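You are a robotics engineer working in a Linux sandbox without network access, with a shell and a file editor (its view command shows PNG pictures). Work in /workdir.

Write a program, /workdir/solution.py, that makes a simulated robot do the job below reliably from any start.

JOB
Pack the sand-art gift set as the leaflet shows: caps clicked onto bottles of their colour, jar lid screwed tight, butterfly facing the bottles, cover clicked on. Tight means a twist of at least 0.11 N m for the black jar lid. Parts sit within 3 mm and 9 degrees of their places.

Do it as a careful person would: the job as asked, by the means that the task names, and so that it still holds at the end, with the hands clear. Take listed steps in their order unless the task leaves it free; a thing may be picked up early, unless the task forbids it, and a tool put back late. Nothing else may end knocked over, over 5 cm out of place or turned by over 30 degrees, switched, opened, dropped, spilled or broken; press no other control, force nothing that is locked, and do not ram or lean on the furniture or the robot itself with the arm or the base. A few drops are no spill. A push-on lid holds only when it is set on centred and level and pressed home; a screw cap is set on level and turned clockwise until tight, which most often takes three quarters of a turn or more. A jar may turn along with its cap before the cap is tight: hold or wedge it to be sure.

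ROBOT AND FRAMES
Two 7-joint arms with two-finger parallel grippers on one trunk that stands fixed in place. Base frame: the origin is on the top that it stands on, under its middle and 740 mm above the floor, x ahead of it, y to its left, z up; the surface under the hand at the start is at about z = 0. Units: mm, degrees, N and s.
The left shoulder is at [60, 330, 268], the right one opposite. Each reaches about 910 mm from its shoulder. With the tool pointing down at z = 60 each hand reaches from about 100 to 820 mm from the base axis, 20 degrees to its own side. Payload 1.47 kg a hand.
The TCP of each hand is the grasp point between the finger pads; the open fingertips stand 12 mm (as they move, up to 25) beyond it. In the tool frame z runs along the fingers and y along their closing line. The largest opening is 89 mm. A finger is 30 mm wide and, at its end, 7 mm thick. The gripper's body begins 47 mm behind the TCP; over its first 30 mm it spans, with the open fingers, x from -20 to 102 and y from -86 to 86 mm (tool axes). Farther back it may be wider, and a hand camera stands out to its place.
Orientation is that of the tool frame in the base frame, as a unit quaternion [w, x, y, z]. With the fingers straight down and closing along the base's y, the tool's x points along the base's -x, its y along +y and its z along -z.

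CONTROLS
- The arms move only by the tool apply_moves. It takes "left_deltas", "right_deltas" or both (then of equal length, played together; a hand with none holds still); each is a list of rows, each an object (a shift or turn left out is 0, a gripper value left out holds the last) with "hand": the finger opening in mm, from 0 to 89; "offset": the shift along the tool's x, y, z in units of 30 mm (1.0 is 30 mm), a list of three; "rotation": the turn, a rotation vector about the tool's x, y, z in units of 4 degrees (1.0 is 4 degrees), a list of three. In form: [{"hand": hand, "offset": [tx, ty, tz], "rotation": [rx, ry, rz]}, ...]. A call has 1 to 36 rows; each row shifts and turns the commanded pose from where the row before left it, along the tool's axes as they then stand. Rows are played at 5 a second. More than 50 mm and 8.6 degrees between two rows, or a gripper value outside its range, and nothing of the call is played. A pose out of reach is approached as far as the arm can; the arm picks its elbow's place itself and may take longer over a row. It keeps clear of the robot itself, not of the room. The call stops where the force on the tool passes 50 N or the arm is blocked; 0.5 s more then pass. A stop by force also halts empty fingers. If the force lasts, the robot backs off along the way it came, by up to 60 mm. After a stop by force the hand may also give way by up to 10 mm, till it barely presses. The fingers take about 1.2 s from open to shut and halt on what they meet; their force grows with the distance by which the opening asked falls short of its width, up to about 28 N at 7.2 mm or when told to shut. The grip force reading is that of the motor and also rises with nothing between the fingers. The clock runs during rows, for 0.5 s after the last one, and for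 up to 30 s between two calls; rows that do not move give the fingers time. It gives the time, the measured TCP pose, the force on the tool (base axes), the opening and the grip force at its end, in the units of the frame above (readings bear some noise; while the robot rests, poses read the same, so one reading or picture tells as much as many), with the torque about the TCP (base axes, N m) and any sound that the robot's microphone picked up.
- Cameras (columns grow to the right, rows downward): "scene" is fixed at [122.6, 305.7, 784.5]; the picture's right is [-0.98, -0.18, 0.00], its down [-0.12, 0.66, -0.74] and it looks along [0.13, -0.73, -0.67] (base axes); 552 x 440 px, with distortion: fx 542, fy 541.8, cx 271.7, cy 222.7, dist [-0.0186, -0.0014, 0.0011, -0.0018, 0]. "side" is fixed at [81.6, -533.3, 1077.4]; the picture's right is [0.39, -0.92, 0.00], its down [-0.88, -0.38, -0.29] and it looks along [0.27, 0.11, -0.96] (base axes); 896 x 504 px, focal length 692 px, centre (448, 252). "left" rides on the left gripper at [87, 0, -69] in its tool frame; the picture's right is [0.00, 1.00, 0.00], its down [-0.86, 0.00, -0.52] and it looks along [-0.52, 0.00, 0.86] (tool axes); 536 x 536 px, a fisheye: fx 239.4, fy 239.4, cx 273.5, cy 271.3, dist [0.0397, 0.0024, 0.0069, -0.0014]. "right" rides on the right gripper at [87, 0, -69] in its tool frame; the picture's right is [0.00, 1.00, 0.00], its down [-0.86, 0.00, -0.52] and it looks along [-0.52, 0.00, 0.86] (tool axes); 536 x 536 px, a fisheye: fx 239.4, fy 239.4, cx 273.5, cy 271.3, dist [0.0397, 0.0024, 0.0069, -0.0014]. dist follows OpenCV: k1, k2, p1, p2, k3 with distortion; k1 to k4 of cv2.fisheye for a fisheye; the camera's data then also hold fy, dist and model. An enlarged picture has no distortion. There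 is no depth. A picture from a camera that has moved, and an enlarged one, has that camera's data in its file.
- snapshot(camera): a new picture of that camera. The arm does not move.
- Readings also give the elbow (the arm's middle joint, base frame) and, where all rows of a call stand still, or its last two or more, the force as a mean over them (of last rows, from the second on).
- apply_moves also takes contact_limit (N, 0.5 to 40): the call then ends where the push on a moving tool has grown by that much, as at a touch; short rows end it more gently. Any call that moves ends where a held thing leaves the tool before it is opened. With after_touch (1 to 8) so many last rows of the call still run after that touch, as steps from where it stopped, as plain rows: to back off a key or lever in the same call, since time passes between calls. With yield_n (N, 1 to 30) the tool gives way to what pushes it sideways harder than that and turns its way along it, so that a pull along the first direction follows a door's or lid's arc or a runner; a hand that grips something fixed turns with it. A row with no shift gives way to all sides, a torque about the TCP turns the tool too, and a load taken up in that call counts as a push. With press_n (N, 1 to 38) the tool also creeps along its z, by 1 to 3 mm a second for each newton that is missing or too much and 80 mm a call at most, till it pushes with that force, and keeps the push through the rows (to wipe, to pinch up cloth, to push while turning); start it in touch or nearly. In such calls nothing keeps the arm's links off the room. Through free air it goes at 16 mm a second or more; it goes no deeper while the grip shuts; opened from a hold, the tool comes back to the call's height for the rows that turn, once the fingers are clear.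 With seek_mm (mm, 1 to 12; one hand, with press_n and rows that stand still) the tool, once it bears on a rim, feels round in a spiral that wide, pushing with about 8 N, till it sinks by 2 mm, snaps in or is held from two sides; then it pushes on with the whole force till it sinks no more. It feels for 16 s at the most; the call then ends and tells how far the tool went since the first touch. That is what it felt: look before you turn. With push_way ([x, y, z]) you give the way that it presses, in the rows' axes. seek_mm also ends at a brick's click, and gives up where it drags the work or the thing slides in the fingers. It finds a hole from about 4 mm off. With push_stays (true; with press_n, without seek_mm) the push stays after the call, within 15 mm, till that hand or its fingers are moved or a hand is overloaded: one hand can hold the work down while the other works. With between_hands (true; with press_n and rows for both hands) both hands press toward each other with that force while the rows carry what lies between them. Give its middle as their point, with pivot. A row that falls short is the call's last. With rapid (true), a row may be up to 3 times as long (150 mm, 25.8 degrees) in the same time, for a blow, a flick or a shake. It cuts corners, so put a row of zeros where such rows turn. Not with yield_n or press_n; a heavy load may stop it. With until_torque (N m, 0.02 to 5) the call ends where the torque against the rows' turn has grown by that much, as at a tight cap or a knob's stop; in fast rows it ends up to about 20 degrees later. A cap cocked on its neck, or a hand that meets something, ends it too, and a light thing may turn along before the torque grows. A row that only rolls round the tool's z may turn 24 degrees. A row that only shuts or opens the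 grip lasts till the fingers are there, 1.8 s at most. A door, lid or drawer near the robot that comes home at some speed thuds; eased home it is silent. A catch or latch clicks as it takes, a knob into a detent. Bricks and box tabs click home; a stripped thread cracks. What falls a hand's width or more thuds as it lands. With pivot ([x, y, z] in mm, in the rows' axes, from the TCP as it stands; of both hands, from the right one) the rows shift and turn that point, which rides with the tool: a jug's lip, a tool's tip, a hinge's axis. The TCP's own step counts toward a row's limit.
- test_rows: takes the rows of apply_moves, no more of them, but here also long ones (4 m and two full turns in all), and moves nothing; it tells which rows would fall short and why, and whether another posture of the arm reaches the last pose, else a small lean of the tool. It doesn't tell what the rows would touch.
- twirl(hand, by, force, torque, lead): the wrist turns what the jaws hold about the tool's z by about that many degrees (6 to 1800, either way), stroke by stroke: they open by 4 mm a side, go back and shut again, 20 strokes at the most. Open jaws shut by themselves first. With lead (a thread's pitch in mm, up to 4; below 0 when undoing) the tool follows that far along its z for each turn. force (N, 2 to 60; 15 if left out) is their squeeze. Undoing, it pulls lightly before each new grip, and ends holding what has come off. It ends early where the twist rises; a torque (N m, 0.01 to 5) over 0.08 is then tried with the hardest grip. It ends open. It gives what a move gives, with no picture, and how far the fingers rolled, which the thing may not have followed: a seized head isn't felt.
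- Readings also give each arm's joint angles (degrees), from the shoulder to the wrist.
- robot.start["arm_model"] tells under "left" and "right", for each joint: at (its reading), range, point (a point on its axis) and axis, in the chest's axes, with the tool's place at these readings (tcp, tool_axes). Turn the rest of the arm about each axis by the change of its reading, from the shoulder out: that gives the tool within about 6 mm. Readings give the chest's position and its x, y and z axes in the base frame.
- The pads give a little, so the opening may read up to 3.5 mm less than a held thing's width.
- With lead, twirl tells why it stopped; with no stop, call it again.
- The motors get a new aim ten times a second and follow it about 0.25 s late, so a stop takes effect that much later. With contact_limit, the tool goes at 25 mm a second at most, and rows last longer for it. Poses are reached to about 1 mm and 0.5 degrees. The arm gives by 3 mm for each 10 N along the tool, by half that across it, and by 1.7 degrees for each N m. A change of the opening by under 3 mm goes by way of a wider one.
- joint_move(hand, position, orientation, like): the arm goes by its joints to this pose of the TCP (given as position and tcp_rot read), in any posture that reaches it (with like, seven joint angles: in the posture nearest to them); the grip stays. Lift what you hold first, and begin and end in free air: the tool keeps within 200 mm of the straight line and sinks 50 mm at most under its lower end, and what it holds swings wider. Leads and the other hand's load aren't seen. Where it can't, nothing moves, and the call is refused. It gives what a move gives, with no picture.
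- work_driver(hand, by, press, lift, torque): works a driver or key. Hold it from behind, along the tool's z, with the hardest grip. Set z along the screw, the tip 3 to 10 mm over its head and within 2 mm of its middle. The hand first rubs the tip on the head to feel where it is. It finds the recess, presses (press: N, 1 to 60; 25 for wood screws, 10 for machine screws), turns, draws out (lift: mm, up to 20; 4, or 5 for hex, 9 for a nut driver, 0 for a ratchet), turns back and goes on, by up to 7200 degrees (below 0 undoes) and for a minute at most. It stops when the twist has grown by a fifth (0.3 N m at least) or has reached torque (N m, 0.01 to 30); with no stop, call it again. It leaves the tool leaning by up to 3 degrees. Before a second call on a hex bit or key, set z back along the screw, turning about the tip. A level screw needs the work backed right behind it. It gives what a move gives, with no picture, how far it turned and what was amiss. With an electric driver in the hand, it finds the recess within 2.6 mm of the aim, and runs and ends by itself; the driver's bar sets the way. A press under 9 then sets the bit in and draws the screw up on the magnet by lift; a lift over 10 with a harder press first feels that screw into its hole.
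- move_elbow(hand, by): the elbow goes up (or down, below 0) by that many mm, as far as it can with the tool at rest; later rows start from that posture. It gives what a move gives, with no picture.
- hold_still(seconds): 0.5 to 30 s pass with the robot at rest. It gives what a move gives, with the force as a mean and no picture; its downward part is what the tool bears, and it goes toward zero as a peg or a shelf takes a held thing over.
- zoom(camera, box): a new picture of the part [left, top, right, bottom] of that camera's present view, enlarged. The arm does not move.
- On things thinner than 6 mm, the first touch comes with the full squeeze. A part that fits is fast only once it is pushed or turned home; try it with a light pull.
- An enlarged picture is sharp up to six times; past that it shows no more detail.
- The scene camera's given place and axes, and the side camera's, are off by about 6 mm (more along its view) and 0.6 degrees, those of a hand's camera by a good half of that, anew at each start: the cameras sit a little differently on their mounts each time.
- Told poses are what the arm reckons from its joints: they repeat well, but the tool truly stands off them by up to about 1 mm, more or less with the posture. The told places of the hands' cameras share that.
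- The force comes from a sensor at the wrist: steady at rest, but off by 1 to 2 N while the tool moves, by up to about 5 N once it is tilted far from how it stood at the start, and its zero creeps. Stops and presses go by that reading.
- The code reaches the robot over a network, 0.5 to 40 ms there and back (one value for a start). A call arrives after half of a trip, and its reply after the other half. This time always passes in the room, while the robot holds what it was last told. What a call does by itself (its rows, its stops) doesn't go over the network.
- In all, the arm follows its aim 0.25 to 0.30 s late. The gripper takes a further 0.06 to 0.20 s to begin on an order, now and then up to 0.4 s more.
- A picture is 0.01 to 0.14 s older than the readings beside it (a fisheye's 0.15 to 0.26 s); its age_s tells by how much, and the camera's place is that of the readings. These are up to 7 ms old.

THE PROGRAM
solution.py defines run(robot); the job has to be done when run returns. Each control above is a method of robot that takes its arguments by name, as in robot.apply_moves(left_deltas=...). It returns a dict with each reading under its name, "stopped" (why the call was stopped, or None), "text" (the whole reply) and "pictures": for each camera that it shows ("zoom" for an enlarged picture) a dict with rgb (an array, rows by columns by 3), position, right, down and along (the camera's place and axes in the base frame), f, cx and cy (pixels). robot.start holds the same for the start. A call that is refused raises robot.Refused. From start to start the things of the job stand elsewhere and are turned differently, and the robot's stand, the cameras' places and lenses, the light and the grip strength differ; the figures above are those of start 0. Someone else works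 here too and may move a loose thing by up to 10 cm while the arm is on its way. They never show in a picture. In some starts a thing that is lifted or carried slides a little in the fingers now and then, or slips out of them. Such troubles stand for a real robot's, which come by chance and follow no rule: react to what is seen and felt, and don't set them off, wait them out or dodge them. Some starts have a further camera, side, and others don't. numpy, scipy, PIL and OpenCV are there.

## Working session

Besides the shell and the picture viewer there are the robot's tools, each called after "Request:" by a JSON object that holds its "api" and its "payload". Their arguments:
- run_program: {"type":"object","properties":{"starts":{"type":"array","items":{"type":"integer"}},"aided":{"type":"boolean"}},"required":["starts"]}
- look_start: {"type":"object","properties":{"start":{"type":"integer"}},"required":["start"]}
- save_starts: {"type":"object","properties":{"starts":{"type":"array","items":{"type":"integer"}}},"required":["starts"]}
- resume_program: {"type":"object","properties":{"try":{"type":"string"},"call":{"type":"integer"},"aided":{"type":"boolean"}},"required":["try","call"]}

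Start 0 reads:
time_s: 0.0
left_position: [462.1, -20.1, 322.7]
left_tcp_rot: [-0.001, 0.0, 1.0, 0.001]
left_contact_force: [0.0, 0.0, 0.0]
left_torque: [0.0, 0.0, 0.0]
left_gripper_width: 88.9
left_grip_force: 0.0
left_joint angles: [31.2, 11.2, 11.3, 87.8, -2.3, 81.3, -137.4]
left_elbow: [146.9, 265.9, 544.8]
right_position: [66.4, -623.6, 336.8]
right_tcp_rot: [0.0, 0.0, 1.0, 0.0]
right_contact_force: [0.0, 0.0, 0.0]
right_torque: [0.0, 0.0, 0.0]
right_gripper_width: 88.9
right_grip_force: 0.1
right_joint angles: [-81.4, -36.3, -5.2, 131.0, -3.1, 85.2, 94.7]
right_elbow: [36.0, -201.0, 535.0]
chest position: [0.0, -0.1, 268.1]
chest axes: [[1.0, 0.0004, 0.0], [-0.0004, 1.0, 0.0], [0.0, 0.0, 1.0]]
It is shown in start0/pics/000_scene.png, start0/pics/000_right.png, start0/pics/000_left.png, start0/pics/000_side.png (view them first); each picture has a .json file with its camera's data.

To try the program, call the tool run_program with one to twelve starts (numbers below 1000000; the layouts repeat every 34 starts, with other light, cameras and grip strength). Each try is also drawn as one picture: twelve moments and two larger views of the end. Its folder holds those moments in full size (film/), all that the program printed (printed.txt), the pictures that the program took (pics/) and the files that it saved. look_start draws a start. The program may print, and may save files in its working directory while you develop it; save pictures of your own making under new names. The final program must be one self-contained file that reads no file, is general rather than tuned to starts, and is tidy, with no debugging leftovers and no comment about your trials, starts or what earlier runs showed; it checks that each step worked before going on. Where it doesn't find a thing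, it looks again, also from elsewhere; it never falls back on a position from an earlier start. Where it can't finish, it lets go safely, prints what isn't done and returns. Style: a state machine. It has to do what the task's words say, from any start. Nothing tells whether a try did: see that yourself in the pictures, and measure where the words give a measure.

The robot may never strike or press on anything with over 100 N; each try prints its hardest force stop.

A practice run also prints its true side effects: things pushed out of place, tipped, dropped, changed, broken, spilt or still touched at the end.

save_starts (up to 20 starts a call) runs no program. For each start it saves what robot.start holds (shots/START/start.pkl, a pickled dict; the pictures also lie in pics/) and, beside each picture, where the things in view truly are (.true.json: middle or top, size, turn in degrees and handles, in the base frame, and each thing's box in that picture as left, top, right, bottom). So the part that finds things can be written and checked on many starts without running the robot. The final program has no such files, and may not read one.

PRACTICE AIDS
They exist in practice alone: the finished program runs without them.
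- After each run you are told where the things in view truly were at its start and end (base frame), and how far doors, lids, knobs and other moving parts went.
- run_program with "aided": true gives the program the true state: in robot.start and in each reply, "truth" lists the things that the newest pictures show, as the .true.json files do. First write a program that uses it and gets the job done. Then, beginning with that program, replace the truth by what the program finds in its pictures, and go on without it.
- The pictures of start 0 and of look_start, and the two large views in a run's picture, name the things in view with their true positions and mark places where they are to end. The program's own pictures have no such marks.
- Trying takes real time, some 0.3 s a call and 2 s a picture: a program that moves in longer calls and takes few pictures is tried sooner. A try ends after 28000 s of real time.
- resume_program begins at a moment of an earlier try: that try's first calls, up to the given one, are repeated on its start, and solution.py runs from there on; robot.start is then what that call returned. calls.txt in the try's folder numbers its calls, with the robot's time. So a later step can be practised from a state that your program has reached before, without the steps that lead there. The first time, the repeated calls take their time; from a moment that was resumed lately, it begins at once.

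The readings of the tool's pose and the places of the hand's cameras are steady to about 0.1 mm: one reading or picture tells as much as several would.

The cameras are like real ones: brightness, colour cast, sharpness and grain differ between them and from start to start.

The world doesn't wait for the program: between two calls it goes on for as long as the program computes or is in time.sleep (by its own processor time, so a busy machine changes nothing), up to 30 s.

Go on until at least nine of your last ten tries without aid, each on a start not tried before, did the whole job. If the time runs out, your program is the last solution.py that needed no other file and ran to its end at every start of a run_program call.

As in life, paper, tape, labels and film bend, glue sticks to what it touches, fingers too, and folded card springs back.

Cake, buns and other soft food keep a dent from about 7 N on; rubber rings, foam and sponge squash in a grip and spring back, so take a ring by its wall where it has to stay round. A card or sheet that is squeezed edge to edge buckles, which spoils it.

```bash
cd /workdir; ls -laR . | head -50; nproc; free -g; python3 -c "import numpy, scipy, cv2, PIL; print(numpy.__version__, scipy.__version__, cv2.__version__, PIL.__version__)"; for f in start0/pics/*.json; do echo $f; cat $f; echo; done
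```

```text
.:
total 16
drwxr-xr-x  4 agent agent 4096 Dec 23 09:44 .
drwxr-xr-x 22 root  root  4096 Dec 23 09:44 ..
drwxr-xr-x  2 agent agent 4096 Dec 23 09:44 pics
drwxr-xr-x  3 agent agent 4096 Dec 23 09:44 start0

./pics:
total 8
drwxr-xr-x 2 agent agent 4096 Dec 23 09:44 .
drwxr-xr-x 4 agent agent 4096 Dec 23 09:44 ..

./start0:
total 12
drwxr-xr-x 3 agent agent 4096 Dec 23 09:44 .
drwxr-xr-x 4 agent agent 4096 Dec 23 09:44 ..
drwxr-xr-x 2 agent agent 4096 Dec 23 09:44 pics

./start0/pics:
total 1912
drwxr-xr-x 2 agent agent   4096 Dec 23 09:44 .
drwxr-xr-x 3 agent agent   4096 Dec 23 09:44 ..
-rw-r--r-- 1 agent agent    268 Jan  1  1970 000_left.json
-rw-r--r-- 1 agent agent 346976 Jan  1  1970 000_left.png
-rw-r--r-- 1 agent agent    269 Jan  1  1970 000_right.json
-rw-r--r-- 1 agent agent 434898 Jan  1  1970 000_right.png
-rw-r--r-- 1 agent agent    276 Jan  1  1970 000_scene.json
-rw-r--r-- 1 agent agent 384888 Jan  1  1970 000_scene.png
-rw-r--r-- 1 agent agent    196 Jan  1  1970 000_side.json
-rw-r--r-- 1 agent agent 761128 Jan  1  1970 000_side.png
2
               total        used        free      shared  buff/cache   available
Mem:               3           0           3           0           0           3
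Swap:              0           0           0
2.3.5 1.16.1 4.12.0 12.3.0
start0/pics/000_left.json
{"position": [376.3, -19.3, 392.4], "right": [-0.0004, 1.0, 0.001], "down": [0.8566, -0.0001, 0.5161], "along": [0.5161, 0.0011, -0.8566], "f": 239.4, "cx": 273.5, "cy": 271.3, "fy": 239.4, "dist": [0.0397, 0.0024, 0.0069, -0.0014], "model": "fisheye", "age_s": 0.177}
start0/pics/000_right.json
{"position": [-21.3, -624.2, 405.8], "right": [-0.0009, 1.0, -0.0015], "down": [0.856, 0.0015, 0.5169], "along": [0.5169, -0.0008, -0.856], "f": 239.4, "cx": 273.5, "cy": 271.3, "fy": 239.4, "dist": [0.0397, 0.0024, 0.0069, -0.0014], "model": "fisheye", "age_s": 0.175}
start0/pics/000_scene.json
{"position": [122.6, 305.7, 784.5], "right": [-0.9833, -0.1819, 0.0], "down": [-0.1224, 0.6617, -0.7397], "along": [0.1346, -0.7274, -0.6729], "f": 542.0, "cx": 271.7, "cy": 222.7, "fy": 541.8, "dist": [-0.0186, -0.0014, 0.0011, -0.0018, 0], "model": "radial", "age_s": 0.076}
start0/pics/000_side.json
{"position": [81.6, -533.3, 1077.4], "right": [0.3926, -0.9197, 0.0], "down": [-0.8803, -0.3758, -0.2896], "along": [0.2663, 0.1137, -0.9571], "f": 692.4, "cx": 448.0, "cy": 252.0, "age_s": 0.088}
```

View /workdir/start0/pics/000_scene.png

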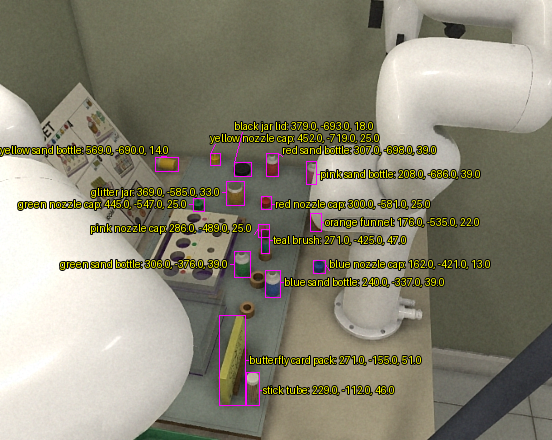

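View /workdir/start0/pics/000_side.png

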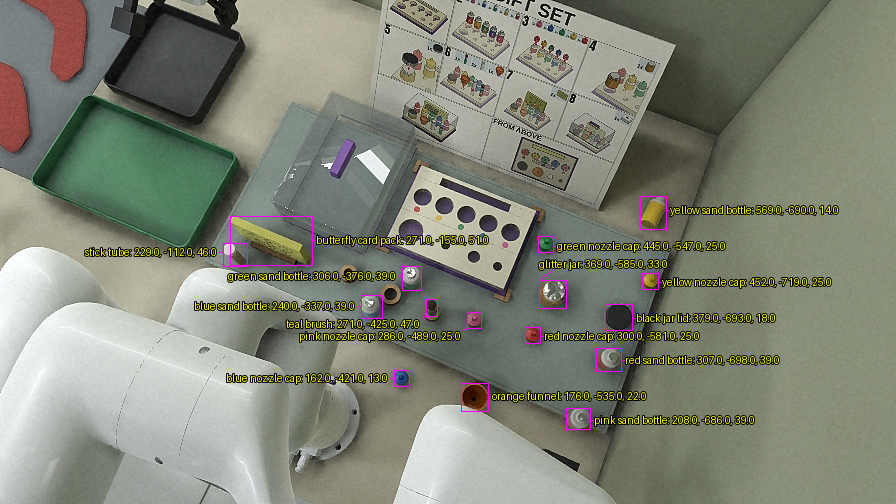

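View /workdir/start0/pics/000_left.png

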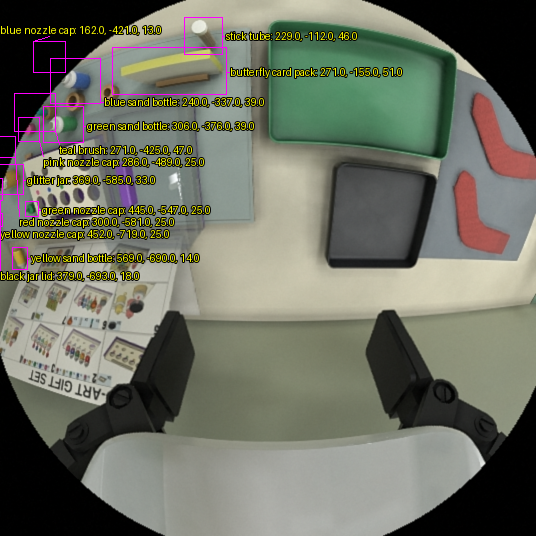

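View /workdir/start0/pics/000_right.png

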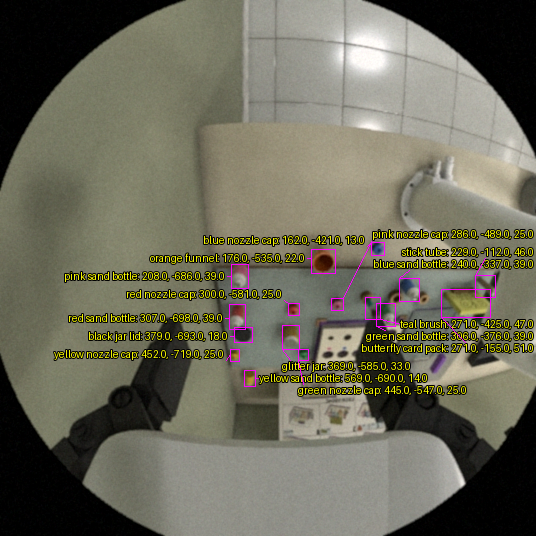

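Request:
{"api": "save_starts", "payload": {"starts": [0,1,2,3,4,5,6,7,8,9,10,11,12,13,14,15,16,17,18,19]}}

```text
shots/0: start.pkl, pics/000_scene.true.json, pics/000_right.true.json, pics/000_left.true.json, pics/000_side.true.json
shots/1: start.pkl, pics/000_scene.true.json, pics/000_right.true.json, pics/000_left.true.json, pics/000_side.true.json
shots/2: start.pkl, pics/000_scene.true.json, pics/000_right.true.json, pics/000_left.true.json, pics/000_side.true.json
shots/3: start.pkl, pics/000_scene.true.json, pics/000_right.true.json, pics/000_left.true.json, pics/000_side.true.json
shots/4: start.pkl, pics/000_scene.true.json, pics/000_right.true.json, pics/000_left.true.json, pics/000_side.true.json
shots/5: start.pkl, pics/000_scene.true.json, pics/000_right.true.json, pics/000_left.true.json, pics/000_side.true.json
shots/6: start.pkl, pics/000_scene.true.json, pics/000_right.true.json, pics/000_left.true.json, pics/000_side.true.json
shots/7: start.pkl, pics/000_scene.true.json, pics/000_right.true.json, pics/000_left.true.json, pics/000_side.true.json
shots/8: start.pkl, pics/000_scene.true.json, pics/000_right.true.json, pics/000_left.true.json, pics/000_side.true.json
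shots/9: start.pkl, pics/000_scene.true.json, pics/000_right.true.json, pics/000_left.true.json, pics/000_side.true.json
shots/10: start.pkl, pics/000_scene.true.json, pics/000_right.true.json, pics/000_left.true.json, pics/000_side.true.json
shots/11: start.pkl, pics/000_scene.true.json, pics/000_right.true.json, pics/000_left.true.json, pics/000_side.true.json
shots/12: start.pkl, pics/000_scene.true.json, pics/000_right.true.json, pics/000_left.true.json, pics/000_side.true.json
shots/13: start.pkl, pics/000_scene.true.json, pics/000_right.true.json, pics/000_left.true.json, pics/000_side.true.json
shots/14: start.pkl, pics/000_scene.true.json, pics/000_right.true.json, pics/000_left.true.json, pics/000_side.true.json
shots/15: start.pkl, pics/000_scene.true.json, pics/000_right.true.json, pics/000_left.true.json, pics/000_side.true.json
shots/16: start.pkl, pics/000_scene.true.json, pics/000_right.true.json, pics/000_left.true.json, pics/000_side.true.json
shots/17: start.pkl, pics/000_scene.true.json, pics/000_right.true.json, pics/000_left.true.json, pics/000_side.true.json
shots/18: start.pkl, pics/000_scene.true.json, pics/000_right.true.json, pics/000_left.true.json, pics/000_side.true.json
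shots/19: start.pkl, pics/000_scene.true.json, pics/000_right.true.json, pics/000_left.true.json, pics/000_side.true.json
```

Request:
{"api": "save_starts", "payload": {"starts": [20,21,22,23,24,25,26,27,28,29,30,31,32,33]}}

```text
shots/20: start.pkl, pics/000_scene.true.json, pics/000_right.true.json, pics/000_left.true.json, pics/000_side.true.json
shots/21: start.pkl, pics/000_scene.true.json, pics/000_right.true.json, pics/000_left.true.json, pics/000_side.true.json
shots/22: start.pkl, pics/000_scene.true.json, pics/000_right.true.json, pics/000_left.true.json, pics/000_side.true.json
shots/23: start.pkl, pics/000_scene.true.json, pics/000_right.true.json, pics/000_left.true.json, pics/000_side.true.json
shots/24: start.pkl, pics/000_scene.true.json, pics/000_right.true.json, pics/000_left.true.json, pics/000_side.true.json
shots/25: start.pkl, pics/000_scene.true.json, pics/000_right.true.json, pics/000_left.true.json, pics/000_side.true.json
shots/26: start.pkl, pics/000_scene.true.json, pics/000_right.true.json, pics/000_left.true.json, pics/000_side.true.json
shots/27: start.pkl, pics/000_scene.true.json, pics/000_right.true.json, pics/000_left.true.json, pics/000_side.true.json
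shots/28: start.pkl, pics/000_scene.true.json, pics/000_right.true.json, pics/000_left.true.json, pics/000_side.true.json
shots/29: start.pkl, pics/000_scene.true.json, pics/000_right.true.json, pics/000_left.true.json, pics/000_side.true.json
shots/30: start.pkl, pics/000_scene.true.json, pics/000_right.true.json, pics/000_left.true.json, pics/000_side.true.json
shots/31: start.pkl, pics/000_scene.true.json, pics/000_right.true.json, pics/000_left.true.json, pics/000_side.true.json
shots/32: start.pkl, pics/000_scene.true.json, pics/000_right.true.json, pics/000_left.true.json, pics/000_side.true.json
shots/33: start.pkl, pics/000_scene.true.json, pics/000_right.true.json, pics/000_left.true.json, pics/000_side.true.json
```

```bash
cd /workdir; ls shots/0 shots/0/pics; cat shots/0/pics/000_side.true.json; python3 -c "
import pickle
s=pickle.load(open('shots/0/start.pkl','rb'))
for k,v in s.items():
    if k=='pictures':
        for c,p in v.items(): print(c,{a:(b if a!='rgb' else b.shape) for a,b in p.items()})
    else: print(k,':',v)
"
```

```text
shots/0:
pics
start.pkl

shots/0/pics:
000_left.json
000_left.png
000_left.true.json
000_right.json
000_right.png
000_right.true.json
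000_scene.json
000_scene.png
000_scene.true.json
000_side.json
000_side.png
000_side.true.json
{"time_s": 0.0, "things": [{"name": "red sand bottle", "centre": [307.0, -698.0, 39.0], "size": [28.0, 28.0, 53.0], "yaw": -164.0, "tilt": 0, "foot_top_z": [12.0, 65.0], "box": [596, 348, 621, 371]}, {"name": "yellow sand bottle", "centre": [569.0, -690.0, 14.0], "size": [28.0, 28.0, 53.0], "yaw": -97.0, "tilt": 90, "foot_top_z": [-6.0, 33.0], "box": [640, 196, 666, 229]}, {"name": "green sand bottle", "centre": [306.0, -376.0, 39.0], "size": [28.0, 28.0, 53.0], "yaw": -150.0, "tilt": 0, "foot_top_z": [12.0, 65.0], "box": [402, 266, 421, 290]}, {"name": "blue sand bottle", "centre": [240.0, -337.0, 39.0], "size": [28.0, 28.0, 53.0], "yaw": 35.0, "tilt": 0, "foot_top_z": [12.0, 65.0], "box": [361, 295, 382, 318]}, {"name": "pink sand bottle", "centre": [208.0, -686.0, 39.0], "size": [28.0, 28.0, 53.0], "yaw": -4.0, "tilt": 0, "foot_top_z": [12.0, 65.0], "box": [566, 408, 590, 429]}, {"name": "glitter jar", "centre": [369.0, -585.0, 33.0], "size": [38.0, 38.0, 42.0], "yaw": -105.0, "tilt": 0, "foot_top_z": [12.0, 55.0], "box": [539, 280, 566, 308]}, {"name": "orange funnel", "centre": [176.0, -535.0, 22.0], "size": [40.0, 40.0, 44.0], "yaw": -72.0, "tilt": 0, "foot_top_z": [0.0, 44.0], "box": [461, 383, 488, 411]}, {"name": "stick tube", "centre": [229.0, -112.0, 46.0], "size": [18.0, 18.0, 68.0], "yaw": 115.0, "tilt": 0, "foot_top_z": [12.0, 80.0], "box": [223, 243, 247, 266]}, {"name": "teal brush", "centre": [271.0, -425.0, 47.0], "size": [16.0, 16.0, 70.0], "yaw": -90.0, "tilt": 0, "foot_top_z": [12.0, 82.0], "box": [426, 299, 437, 316]}, {"name": "butterfly card pack", "centre": [271.0, -155.0, 51.0], "size": [118.0, 12.0, 77.0], "yaw": -90.0, "tilt": 0, "foot_top_z": [12.0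, 89.0], "box": [230, 216, 312, 265]}, {"name": "red nozzle cap", "centre": [300.0, -581.0, 25.0], "size": [22.0, 22.0, 25.0], "yaw": -47.0, "tilt": 0, "foot_top_z": [12.0, 37.0], "box": [525, 327, 540, 343]}, {"name": "yellow nozzle cap", "centre": [452.0, -719.0, 25.0], "size": [22.0, 22.0, 25.0], "yaw": -41.0, "tilt": 0, "foot_top_z": [12.0, 37.0], "box": [642, 273, 658, 289]}, {"name": "green nozzle cap", "centre": [445.0, -547.0, 25.0], "size": [22.0, 22.0, 25.0], "yaw": -18.0, "tilt": 0, "foot_top_z": [12.0, 37.0], "box": [538, 236, 553, 252]}, {"name": "blue nozzle cap", "centre": [162.0, -421.0, 13.0], "size": [22.0, 22.0, 25.0], "yaw": 27.0, "tilt": 0, "foot_top_z": [0.0, 25.0], "box": [394, 370, 409, 386]}, {"name": "pink nozzle cap", "centre": [286.0, -489.0, 25.0], "size": [22.0, 22.0, 25.0], "yaw": -115.0, "tilt": 0, "foot_top_z": [12.0, 37.0], "box": [467, 312, 481, 328]}, {"name": "black jar lid", "centre": [379.0, -693.0, 18.0], "size": [40.0, 40.0, 12.0], "yaw": 24.0, "tilt": 0, "foot_top_z": [12.0, 24.0], "box": [605, 304, 632, 330]}]}stopped : None
text : time_s: 0.0
left_position: [462.1, -20.1, 322.7]
left_tcp_rot: [-0.001, 0.0, 1.0, 0.001]
left_contact_force: [0.0, 0.0, 0.0]
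left_torque: [0.0, 0.0, 0.0]
left_gripper_width: 88.9
left_grip_force: 0.0
left_joint angles: [31.2, 11.2, 11.3, 87.8, -2.3, 81.3, -137.4]
left_elbow: [146.9, 265.9, 544.8]
right_position: [66.4, -623.6, 336.8]
right_tcp_rot: [0.0, 0.0, 1.0, 0.0]
right_contact_force: [0.0, 0.0, 0.0]
right_torque: [0.0, 0.0, 0.0]
right_gripper_width: 88.9
right_grip_force: 0.1
right_joint angles: [-81.4, -36.3, -5.2, 131.0, -3.1, 85.2, 94.7]
right_elbow: [36.0, -201.0, 535.0]
chest position: [0.0, -0.1, 268.1]
chest axes: [[1.0, 0.0004, 0.0], [-0.0004, 1.0, 0.0], [0.0, 0.0, 1.0]]
time_s : 0.0
left_position : [462.1, -20.1, 322.7]
left_tcp_rot : [-0.001, 0.0, 1.0, 0.001]
left_contact_force : [0.0, 0.0, 0.0]
left_torque : [0.0, 0.0, 0.0]
left_gripper_width : 88.9
left_grip_force : 0.0
left_joint angles : [31.2, 11.2, 11.3, 87.8, -2.3, 81.3, -137.4]
left_elbow : [146.9, 265.9, 544.8]
right_position : [66.4, -623.6, 336.8]
right_tcp_rot : [0.0, 0.0, 1.0, 0.0]
right_contact_force : [0.0, 0.0, 0.0]
right_torque : [0.0, 0.0, 0.0]
right_gripper_width : 88.9
right_grip_force : 0.1
right_joint angles : [-81.4, -36.3, -5.2, 131.0, -3.1, 85.2, 94.7]
right_elbow : [36.0, -201.0, 535.0]
chest position : [0.0, -0.1, 268.1]
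chest axes : [[1.0, 0.0004, 0.0], [-0.0004, 1.0, 0.0], [0.0, 0.0, 1.0]]
scene {'position': array([122.6, 305.7, 784.5]), 'right': array([-0.9833, -0.1819,  0.    ]), 'down': array([-0.1224,  0.6617, -0.7397]), 'along': array([ 0.1346, -0.7274, -0.6729]), 'f': 542.0, 'cx': 271.7, 'cy': 222.7, 'fy': 541.8, 'dist': array([-0.0186, -0.0014,  0.0011, -0.0018,  0.    ]), 'model': 'radial', 'age_s': 0.076, 'rgb': (440, 552, 3)}
right {'position': array([ -21.3, -624.2,  405.8]), 'right': array([-9.0e-04,  1.0e+00, -1.5e-03]), 'down': array([0.856 , 0.0015, 0.5169]), 'along': array([ 5.169e-01, -8.000e-04, -8.560e-01]), 'f': 239.4, 'cx': 273.5, 'cy': 271.3, 'fy': 239.4, 'dist': array([ 0.0397,  0.0024,  0.0069, -0.0014]), 'model': 'fisheye', 'age_s': 0.175, 'rgb': (536, 536, 3)}
left {'position': array([376.3, -19.3, 392.4]), 'right': array([-4.e-04,  1.e+00,  1.e-03]), 'down': array([ 8.566e-01, -1.000e-04,  5.161e-01]), 'along': array([ 0.5161,  0.0011, -0.8566]), 'f': 239.4, 'cx': 273.5, 'cy': 271.3, 'fy': 239.4, 'dist': array([ 0.0397,  0.0024,  0.0069, -0.0014]), 'model': 'fisheye', 'age_s': 0.177, 'rgb': (536, 536, 3)}
side {'position': array([  81.6, -533.3, 1077.4]), 'right': array([ 0.3926, -0.9197,  0.    ]), 'down': array([-0.8803, -0.3758, -0.2896]), 'along': array([ 0.2663,  0.1137, -0.9571]), 'f': 692.4, 'cx': 448.0, 'cy': 252.0, 'age_s': 0.088, 'rgb': (504, 896, 3)}
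arm_model : {'left': {'at': [31.17, 11.22, 11.29, 87.78, -2.25, 81.34, -137.44], 'range': [[-175.0, 175.0], [-116.0, 118.0], [-175.0, 175.0], [-3.0, 181.0], [-175.0, 175.0], [-95.0, 178.0], [-175.0, 175.0]], 'point': [[60.0, 330.0, 0.0], [60.0, 330.0, 0.0], [108.8, 300.5, 287.4], [146.7, 265.6, 277.4], [406.6, 30.7, 301.7], [406.6, 30.7, 301.7], [462.4, -20.6, 204.5]], 'axis': [[0.0, 0.0, -1.0], [0.5176, 0.8556, 0.0], [-0.1665, 0.1007, -0.9809], [0.6719, 0.7397, -0.0381], [-0.7276, 0.6688, 0.1526], [0.6768, 0.7361, 0.0008], [0.001, -0.002, 1.0]], 'slides': [False, False, False, False, False, False, False], 'tcp': [462.3, -20.3, 54.7], 'tool_axes': [[-1.0, 0.0006, 0.001], [0.0006, 1.0, 0.002], [-0.001, 0.002, -1.0]]}, 'right': {'at': [-81.35, -36.3, -5.22, 131.0, -3.11, 85.17, 94.7], 'range': [[-175.0, 175.0], [-116.0, 118.0], [-175.0, 175.0], [-3.0, 181.0], [-175.0, 175.0], [-95.0, 178.0], [-175.0, 175.0]], 'point': [[60.0, -330.0, 0.0], [60.0, -330.0, 0.0], [33.9, -158.5, 236.2], [35.5, -200.9, 267.1], [59.9, -547.8, 315.6], [59.9, -547.8, 315.6], [66.1, -623.6, 218.6]], 'axis': [[0.0, 0.0, 1.0], [0.9886, 0.1504, 0.0], [-0.089, 0.5853, 0.8059], [0.9956, 0.0773, 0.0538], [0.0816, -0.9931, -0.0837], [0.9966, 0.0819, -0.0003], [-0.0002, -0.0006, -1.0]], 'slides': [False, False, False, False, False, False, False], 'tcp': [66.0, -623.7, 68.8], 'tool_axes': [[-1.0, -0.0001, 0.0002], [-0.0001, 1.0, -0.0006], [-0.0002, -0.0006, -1.0]]}}
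```

```bash
cd /workdir; mkdir -p dev view; cat > dev/montage.py <<'E'
import sys, pickle, numpy as np, cv2
def mont(ims, cols):
    h=max(i.shape[0] for i in ims); w=max(i.shape[1] for i in ims)
    rows=(len(ims)+cols-1)//cols
    out=np.zeros((rows*h,cols*w,3),np.uint8)
    for k,i in enumerate(ims):
        r,c=divmod(k,cols); out[r*h:r*h+i.shape[0],c*w:c*w+i.shape[1]]=i
    return out
E
python3 - <<'E'
import sys; sys.path.insert(0,'dev')
from montage import *
import json,glob
S={i:pickle.load(open(f'shots/{i}/start.pkl','rb')) for i in range(34)}
for i,s in S.items():
    print(i,list(s['pictures']),s['left_position'],s['right_position'],s['left_tcp_rot'],s['right_tcp_rot'],s['chest position'], s['pictures']['scene']['position'], s['pictures'].get('side',{}).get('position'))
for b in range(0,34,12):
    ims=[]
    for i in range(b,min(34,b+12)):
        im=S[i]['pictures']['scene']['rgb'][:,:,::-1].copy()
        cv2.putText(im,str(i),(5,25),0,1,(0,0,255),2); ims.append(im)
    cv2.imwrite(f'view/scene{b}.png',mont(ims,4))
E
```

```text
0 ['scene', 'right', 'left', 'side'] [462.1, -20.1, 322.7] [66.4, -623.6, 336.8] [-0.001, 0.0, 1.0, 0.001] [0.0, 0.0, 1.0, 0.0] [0.0, -0.1, 268.1] [122.6 305.7 784.5] [  81.6 -533.3 1077.4]
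1 ['scene', 'right', 'left', 'side'] [384.6, -74.0, 307.5] [371.1, -544.9, 335.0] [0.0, 0.0, 1.0, 0.0] [0.0, 0.0, 1.0, 0.0] [0.1, -0.1, 267.9] [-99.7 -49.8 796.1] [169.1 202.2 904.7]
2 ['scene', 'right', 'left', 'side'] [388.3, -53.1, 282.0] [417.4, -477.9, 317.9] [0.0, 0.0, 1.0, 0.0] [0.0, 0.0, 1.0, 0.0] [-0.0, 0.0, 268.0] [-92.6 -31.2 791.4] [ 383.1 -137.5 1075.7]
3 ['scene', 'right', 'left', 'side'] [521.1, 25.9, 333.9] [384.9, -370.3, 307.0] [0.0, -0.001, 1.0, 0.0] [0.0, -0.001, 1.0, 0.0] [-0.2, -0.1, 268.1] [411.5 602.2 715. ] [  12.1   94.5 1047.5]
4 ['scene', 'right', 'left', 'side'] [461.8, -20.4, 256.8] [279.6, -409.0, 275.2] [0.0, 0.0, 1.0, 0.0] [0.0, -0.001, 1.0, 0.0] [0.0, 0.0, 268.1] [-223.5  295.8  734.5] [ 223.8  167.2 1383.4]
5 ['scene', 'right', 'left', 'side'] [461.7, -31.8, 313.7] [299.9, -352.9, 325.3] [0.0, -0.001, 1.0, 0.0] [0.001, 0.0, 1.0, 0.0] [0.1, 0.1, 268.0] [-91.2 -20.5 788.7] [ 57.2 311.2 899.5]
6 ['scene', 'right', 'left', 'side'] [462.2, -18.7, 259.1] [267.4, -377.8, 290.5] [0.0, 0.0, 1.0, 0.0] [0.0, 0.0, 1.0, 0.0] [0.2, 0.1, 268.0] [ 115.5 -107.9 1062.8] [259.8 607.5 542. ]
7 ['scene', 'right', 'left', 'side'] [462.9, -5.8, 303.5] [66.4, -623.7, 353.4] [0.0, -0.001, 1.0, 0.0] [0.0, 0.0, 1.0, 0.0] [0.0, 0.0, 268.0] [204.2 195.4 957.6] [  96.6 -549.3 1106.7]
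8 ['scene', 'right', 'left', 'side'] [513.5, -12.9, 256.9] [334.6, -416.1, 347.9] [0.001, 0.0, 1.0, -0.001] [0.0, -0.001, 1.0, 0.0] [-0.2, 0.0, 268.2] [ 19.  268.9 856.2] [-199.9  685.5 1440.2]
9 ['scene', 'right', 'left', 'side'] [463.1, -0.9, 276.8] [299.4, -352.2, 324.0] [0.0, -0.001, 1.0, 0.0] [-0.002, 0.0, 1.0, 0.0] [-0.0, 0.0, 268.0] [-93.9 -21.2 786.3] [471.7 924.8 820. ]
10 ['scene', 'right', 'left', 'side'] [389.8, -34.5, 309.6] [382.8, -414.2, 361.7] [0.0, 0.0, 1.0, 0.0] [0.0, 0.0, 1.0, 0.0] [0.0, 0.1, 268.2] [-92.5 -22.4 787.9] [-46.7 304.3 909.4]
11 ['scene', 'right', 'left', 'side'] [455.2, -82.4, 295.3] [393.8, -413.2, 361.3] [0.0, 0.0, 1.0, 0.0] [-0.002, 0.0, 1.0, 0.0] [0.1, -0.0, 268.0] [-92.2 -26.4 789.8] [ 40.  283.8 922.8]
12 ['scene', 'right', 'left', 'side'] [461.9, -23.5, 326.4] [341.5, -376.5, 356.2] [0.0, 0.0, 1.0, 0.0] [0.0, 0.0, 1.0, 0.0] [-0.1, 0.1, 268.1] [-96.9 -34.4 788.9] [368.8 434.8 724.2]
13 ['scene', 'right', 'left', 'side'] [457.8, -66.9, 232.1] [365.3, -526.6, 323.2] [0.0, 0.0, 1.0, 0.0] [0.001, -0.001, 1.0, 0.0] [0.0, 0.1, 268.1] [-97.6 -38.6 790.4] [ 324.5 -184.3 1106.1]
14 ['scene', 'right', 'left', 'side'] [389.7, -36.2, 304.9] [414.6, -437.0, 337.7] [0.0, 0.0, 1.0, 0.0] [0.0, 0.0, 1.0, 0.0] [0.1, -0.1, 268.0] [   3.4   28.2 1015.6] [ 511.    62.9 1344.9]
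15 ['scene', 'right', 'left', 'side'] [386.1, -64.4, 347.8] [399.8, -500.9, 311.9] [0.0, 0.0, 1.0, 0.0] [0.0, 0.0, 1.0, 0.0] [0.0, 0.1, 267.9] [598.5 245.5 792.6] [-135.1  355.9  541.7]
16 ['scene', 'right', 'left', 'side'] [390.0, -31.7, 291.0] [304.5, -391.2, 335.3] [0.0, 0.0, 1.0, 0.0] [0.0, 0.0, 1.0, 0.0] [0.2, -0.0, 267.9] [-93.6 -21.6 786.8] [ 11.4 331.2 872. ]
17 ['scene', 'right', 'left', 'side'] [462.7, -2.7, 284.0] [261.9, -381.4, 294.4] [0.0, 0.001, 1.0, 0.0] [0.0, 0.001, 1.0, 0.0] [0.0, -0.0, 268.0] [115.8 700.8 366.6] [ 223.5 1243.9 1047.6]
18 ['scene', 'right', 'left', 'side'] [453.9, -89.5, 297.1] [280.1, -368.5, 340.8] [0.0, 0.0, 1.0, 0.0] [0.0, 0.0, 1.0, 0.0] [-0.0, 0.0, 267.8] [434.  534.6 667.8] [ 109.  -141.8 1065.9]
19 ['scene', 'right', 'left', 'side'] [385.8, -68.2, 349.3] [398.8, -411.8, 296.7] [0.0, 0.0, 1.0, 0.0] [0.0, 0.0, 1.0, 0.0] [0.1, -0.1, 267.9] [-93.8 -23.7 787.2] [412.  498.9 722.4]
20 ['scene', 'right', 'left', 'side'] [458.8, -61.4, 254.1] [318.7, -440.0, 252.1] [-0.001, 0.0, 1.0, -0.001] [0.0, -0.002, 1.0, 0.0] [0.0, 0.1, 268.0] [453.8 185.  899.5] [ -45.1 -500.  1359.3]
21 ['scene', 'right', 'left', 'side'] [461.9, -13.6, 272.0] [66.8, -623.4, 361.4] [-0.001, 0.0, 1.0, 0.0] [0.0, -0.001, 1.0, 0.001] [-0.1, -0.1, 268.0] [  87.2 -505.  1121.3] [443.8 455.1 639.8]
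22 ['scene', 'right', 'left', 'side'] [387.7, -55.7, 328.7] [377.0, -518.1, 318.2] [0.0, 0.0, 1.0, 0.0] [0.001, -0.001, 1.0, 0.0] [0.0, 0.2, 268.0] [-98.1 -35.9 788.5] [419.4 422.4 627.1]
23 ['scene', 'right', 'left', 'side'] [463.0, -12.1, 322.8] [66.1, -623.5, 347.7] [0.0, -0.001, 1.0, 0.0] [0.0, 0.0, 1.0, 0.0] [-0.0, 0.0, 267.9] [  68.9 -308.7 1083.3] [ 581.1 -325.  1423. ]
24 ['scene', 'right', 'left', 'side'] [463.4, -1.8, 337.3] [337.6, -488.5, 361.7] [0.0, -0.001, 1.0, 0.0] [0.0, -0.001, 1.0, 0.0] [-0.0, 0.1, 268.1] [ 22.3 282.8 888.2] [ 484.4  -93.9 1052. ]
25 ['scene', 'right', 'left', 'side'] [495.1, -1.4, 289.5] [67.0, -623.5, 344.7] [-0.002, 0.0, 1.0, -0.001] [0.0, -0.001, 1.0, 0.001] [0.1, 0.0, 268.0] [417.8 408.5 619.7] [  70.  -241.4 1052.7]
26 ['scene', 'right', 'left', 'side'] [528.1, -18.0, 267.3] [371.4, -452.4, 306.9] [0.0, 0.0, 1.0, 0.0] [0.0, 0.0, 1.0, 0.001] [0.0, 0.0, 268.0] [107.2 207.8 880.3] [ 319.2  664.3 1493.8]
27 ['scene', 'right', 'left', 'side'] [462.4, -15.1, 341.9] [268.2, -377.4, 314.0] [0.0, 0.0, 1.0, 0.0] [0.0, 0.0, 1.0, 0.0] [0.1, 0.2, 267.9] [-121.8  212.6  856.2] [ 592.8 -191.2  992.4]
28 ['scene', 'right', 'left', 'side'] [384.2, -74.1, 359.1] [354.4, -442.0, 361.6] [0.0, 0.0, 1.0, 0.0] [-0.001, -0.001, 1.0, 0.0] [0.0, -0.1, 268.0] [-92.7 -27.5 789.7] [537.5 501.8 622.3]
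29 ['scene', 'right', 'left', 'side'] [386.9, -59.2, 294.1] [282.2, -367.0, 332.1] [0.0, -0.001, 1.0, 0.0] [0.0, 0.0, 1.0, -0.001] [0.1, 0.1, 268.0] [-90.9 -23.6 790.1] [191.5 583.4 630.7]
30 ['scene', 'right', 'left', 'side'] [384.3, -71.4, 346.2] [283.1, -366.1, 320.0] [0.0, 0.0, 1.0, 0.001] [0.0, -0.001, 1.0, 0.0] [-0.1, -0.1, 267.8] [574.8 588.5 663.2] [ -30.1   64.8 1057.8]
31 ['scene', 'right', 'left', 'side'] [463.1, -5.2, 320.7] [357.8, -401.6, 348.0] [0.0, 0.0, 1.0, 0.0] [0.002, 0.0, 1.0, 0.0] [-0.0, 0.2, 268.0] [ 74.2 250.9 830.9] [ 264.6 -510.4 1043.9]
32 ['scene', 'right', 'left', 'side'] [388.9, -45.8, 304.2] [354.2, -409.8, 362.0] [-0.001, -0.002, 1.0, 0.001] [0.0, -0.001, 1.0, -0.001] [0.1, 0.1, 268.1] [-91.3 -25.8 790.4] [611.  804.9 902.7]
33 ['scene', 'right', 'left', 'side'] [386.6, -61.9, 319.0] [278.5, -369.8, 336.5] [0.001, 0.0, 1.0, -0.001] [0.0, 0.0, 1.0, 0.001] [-0.2, 0.1, 268.0] [-227.7  321.1  685.3] [301.  825.1 879.1]
```

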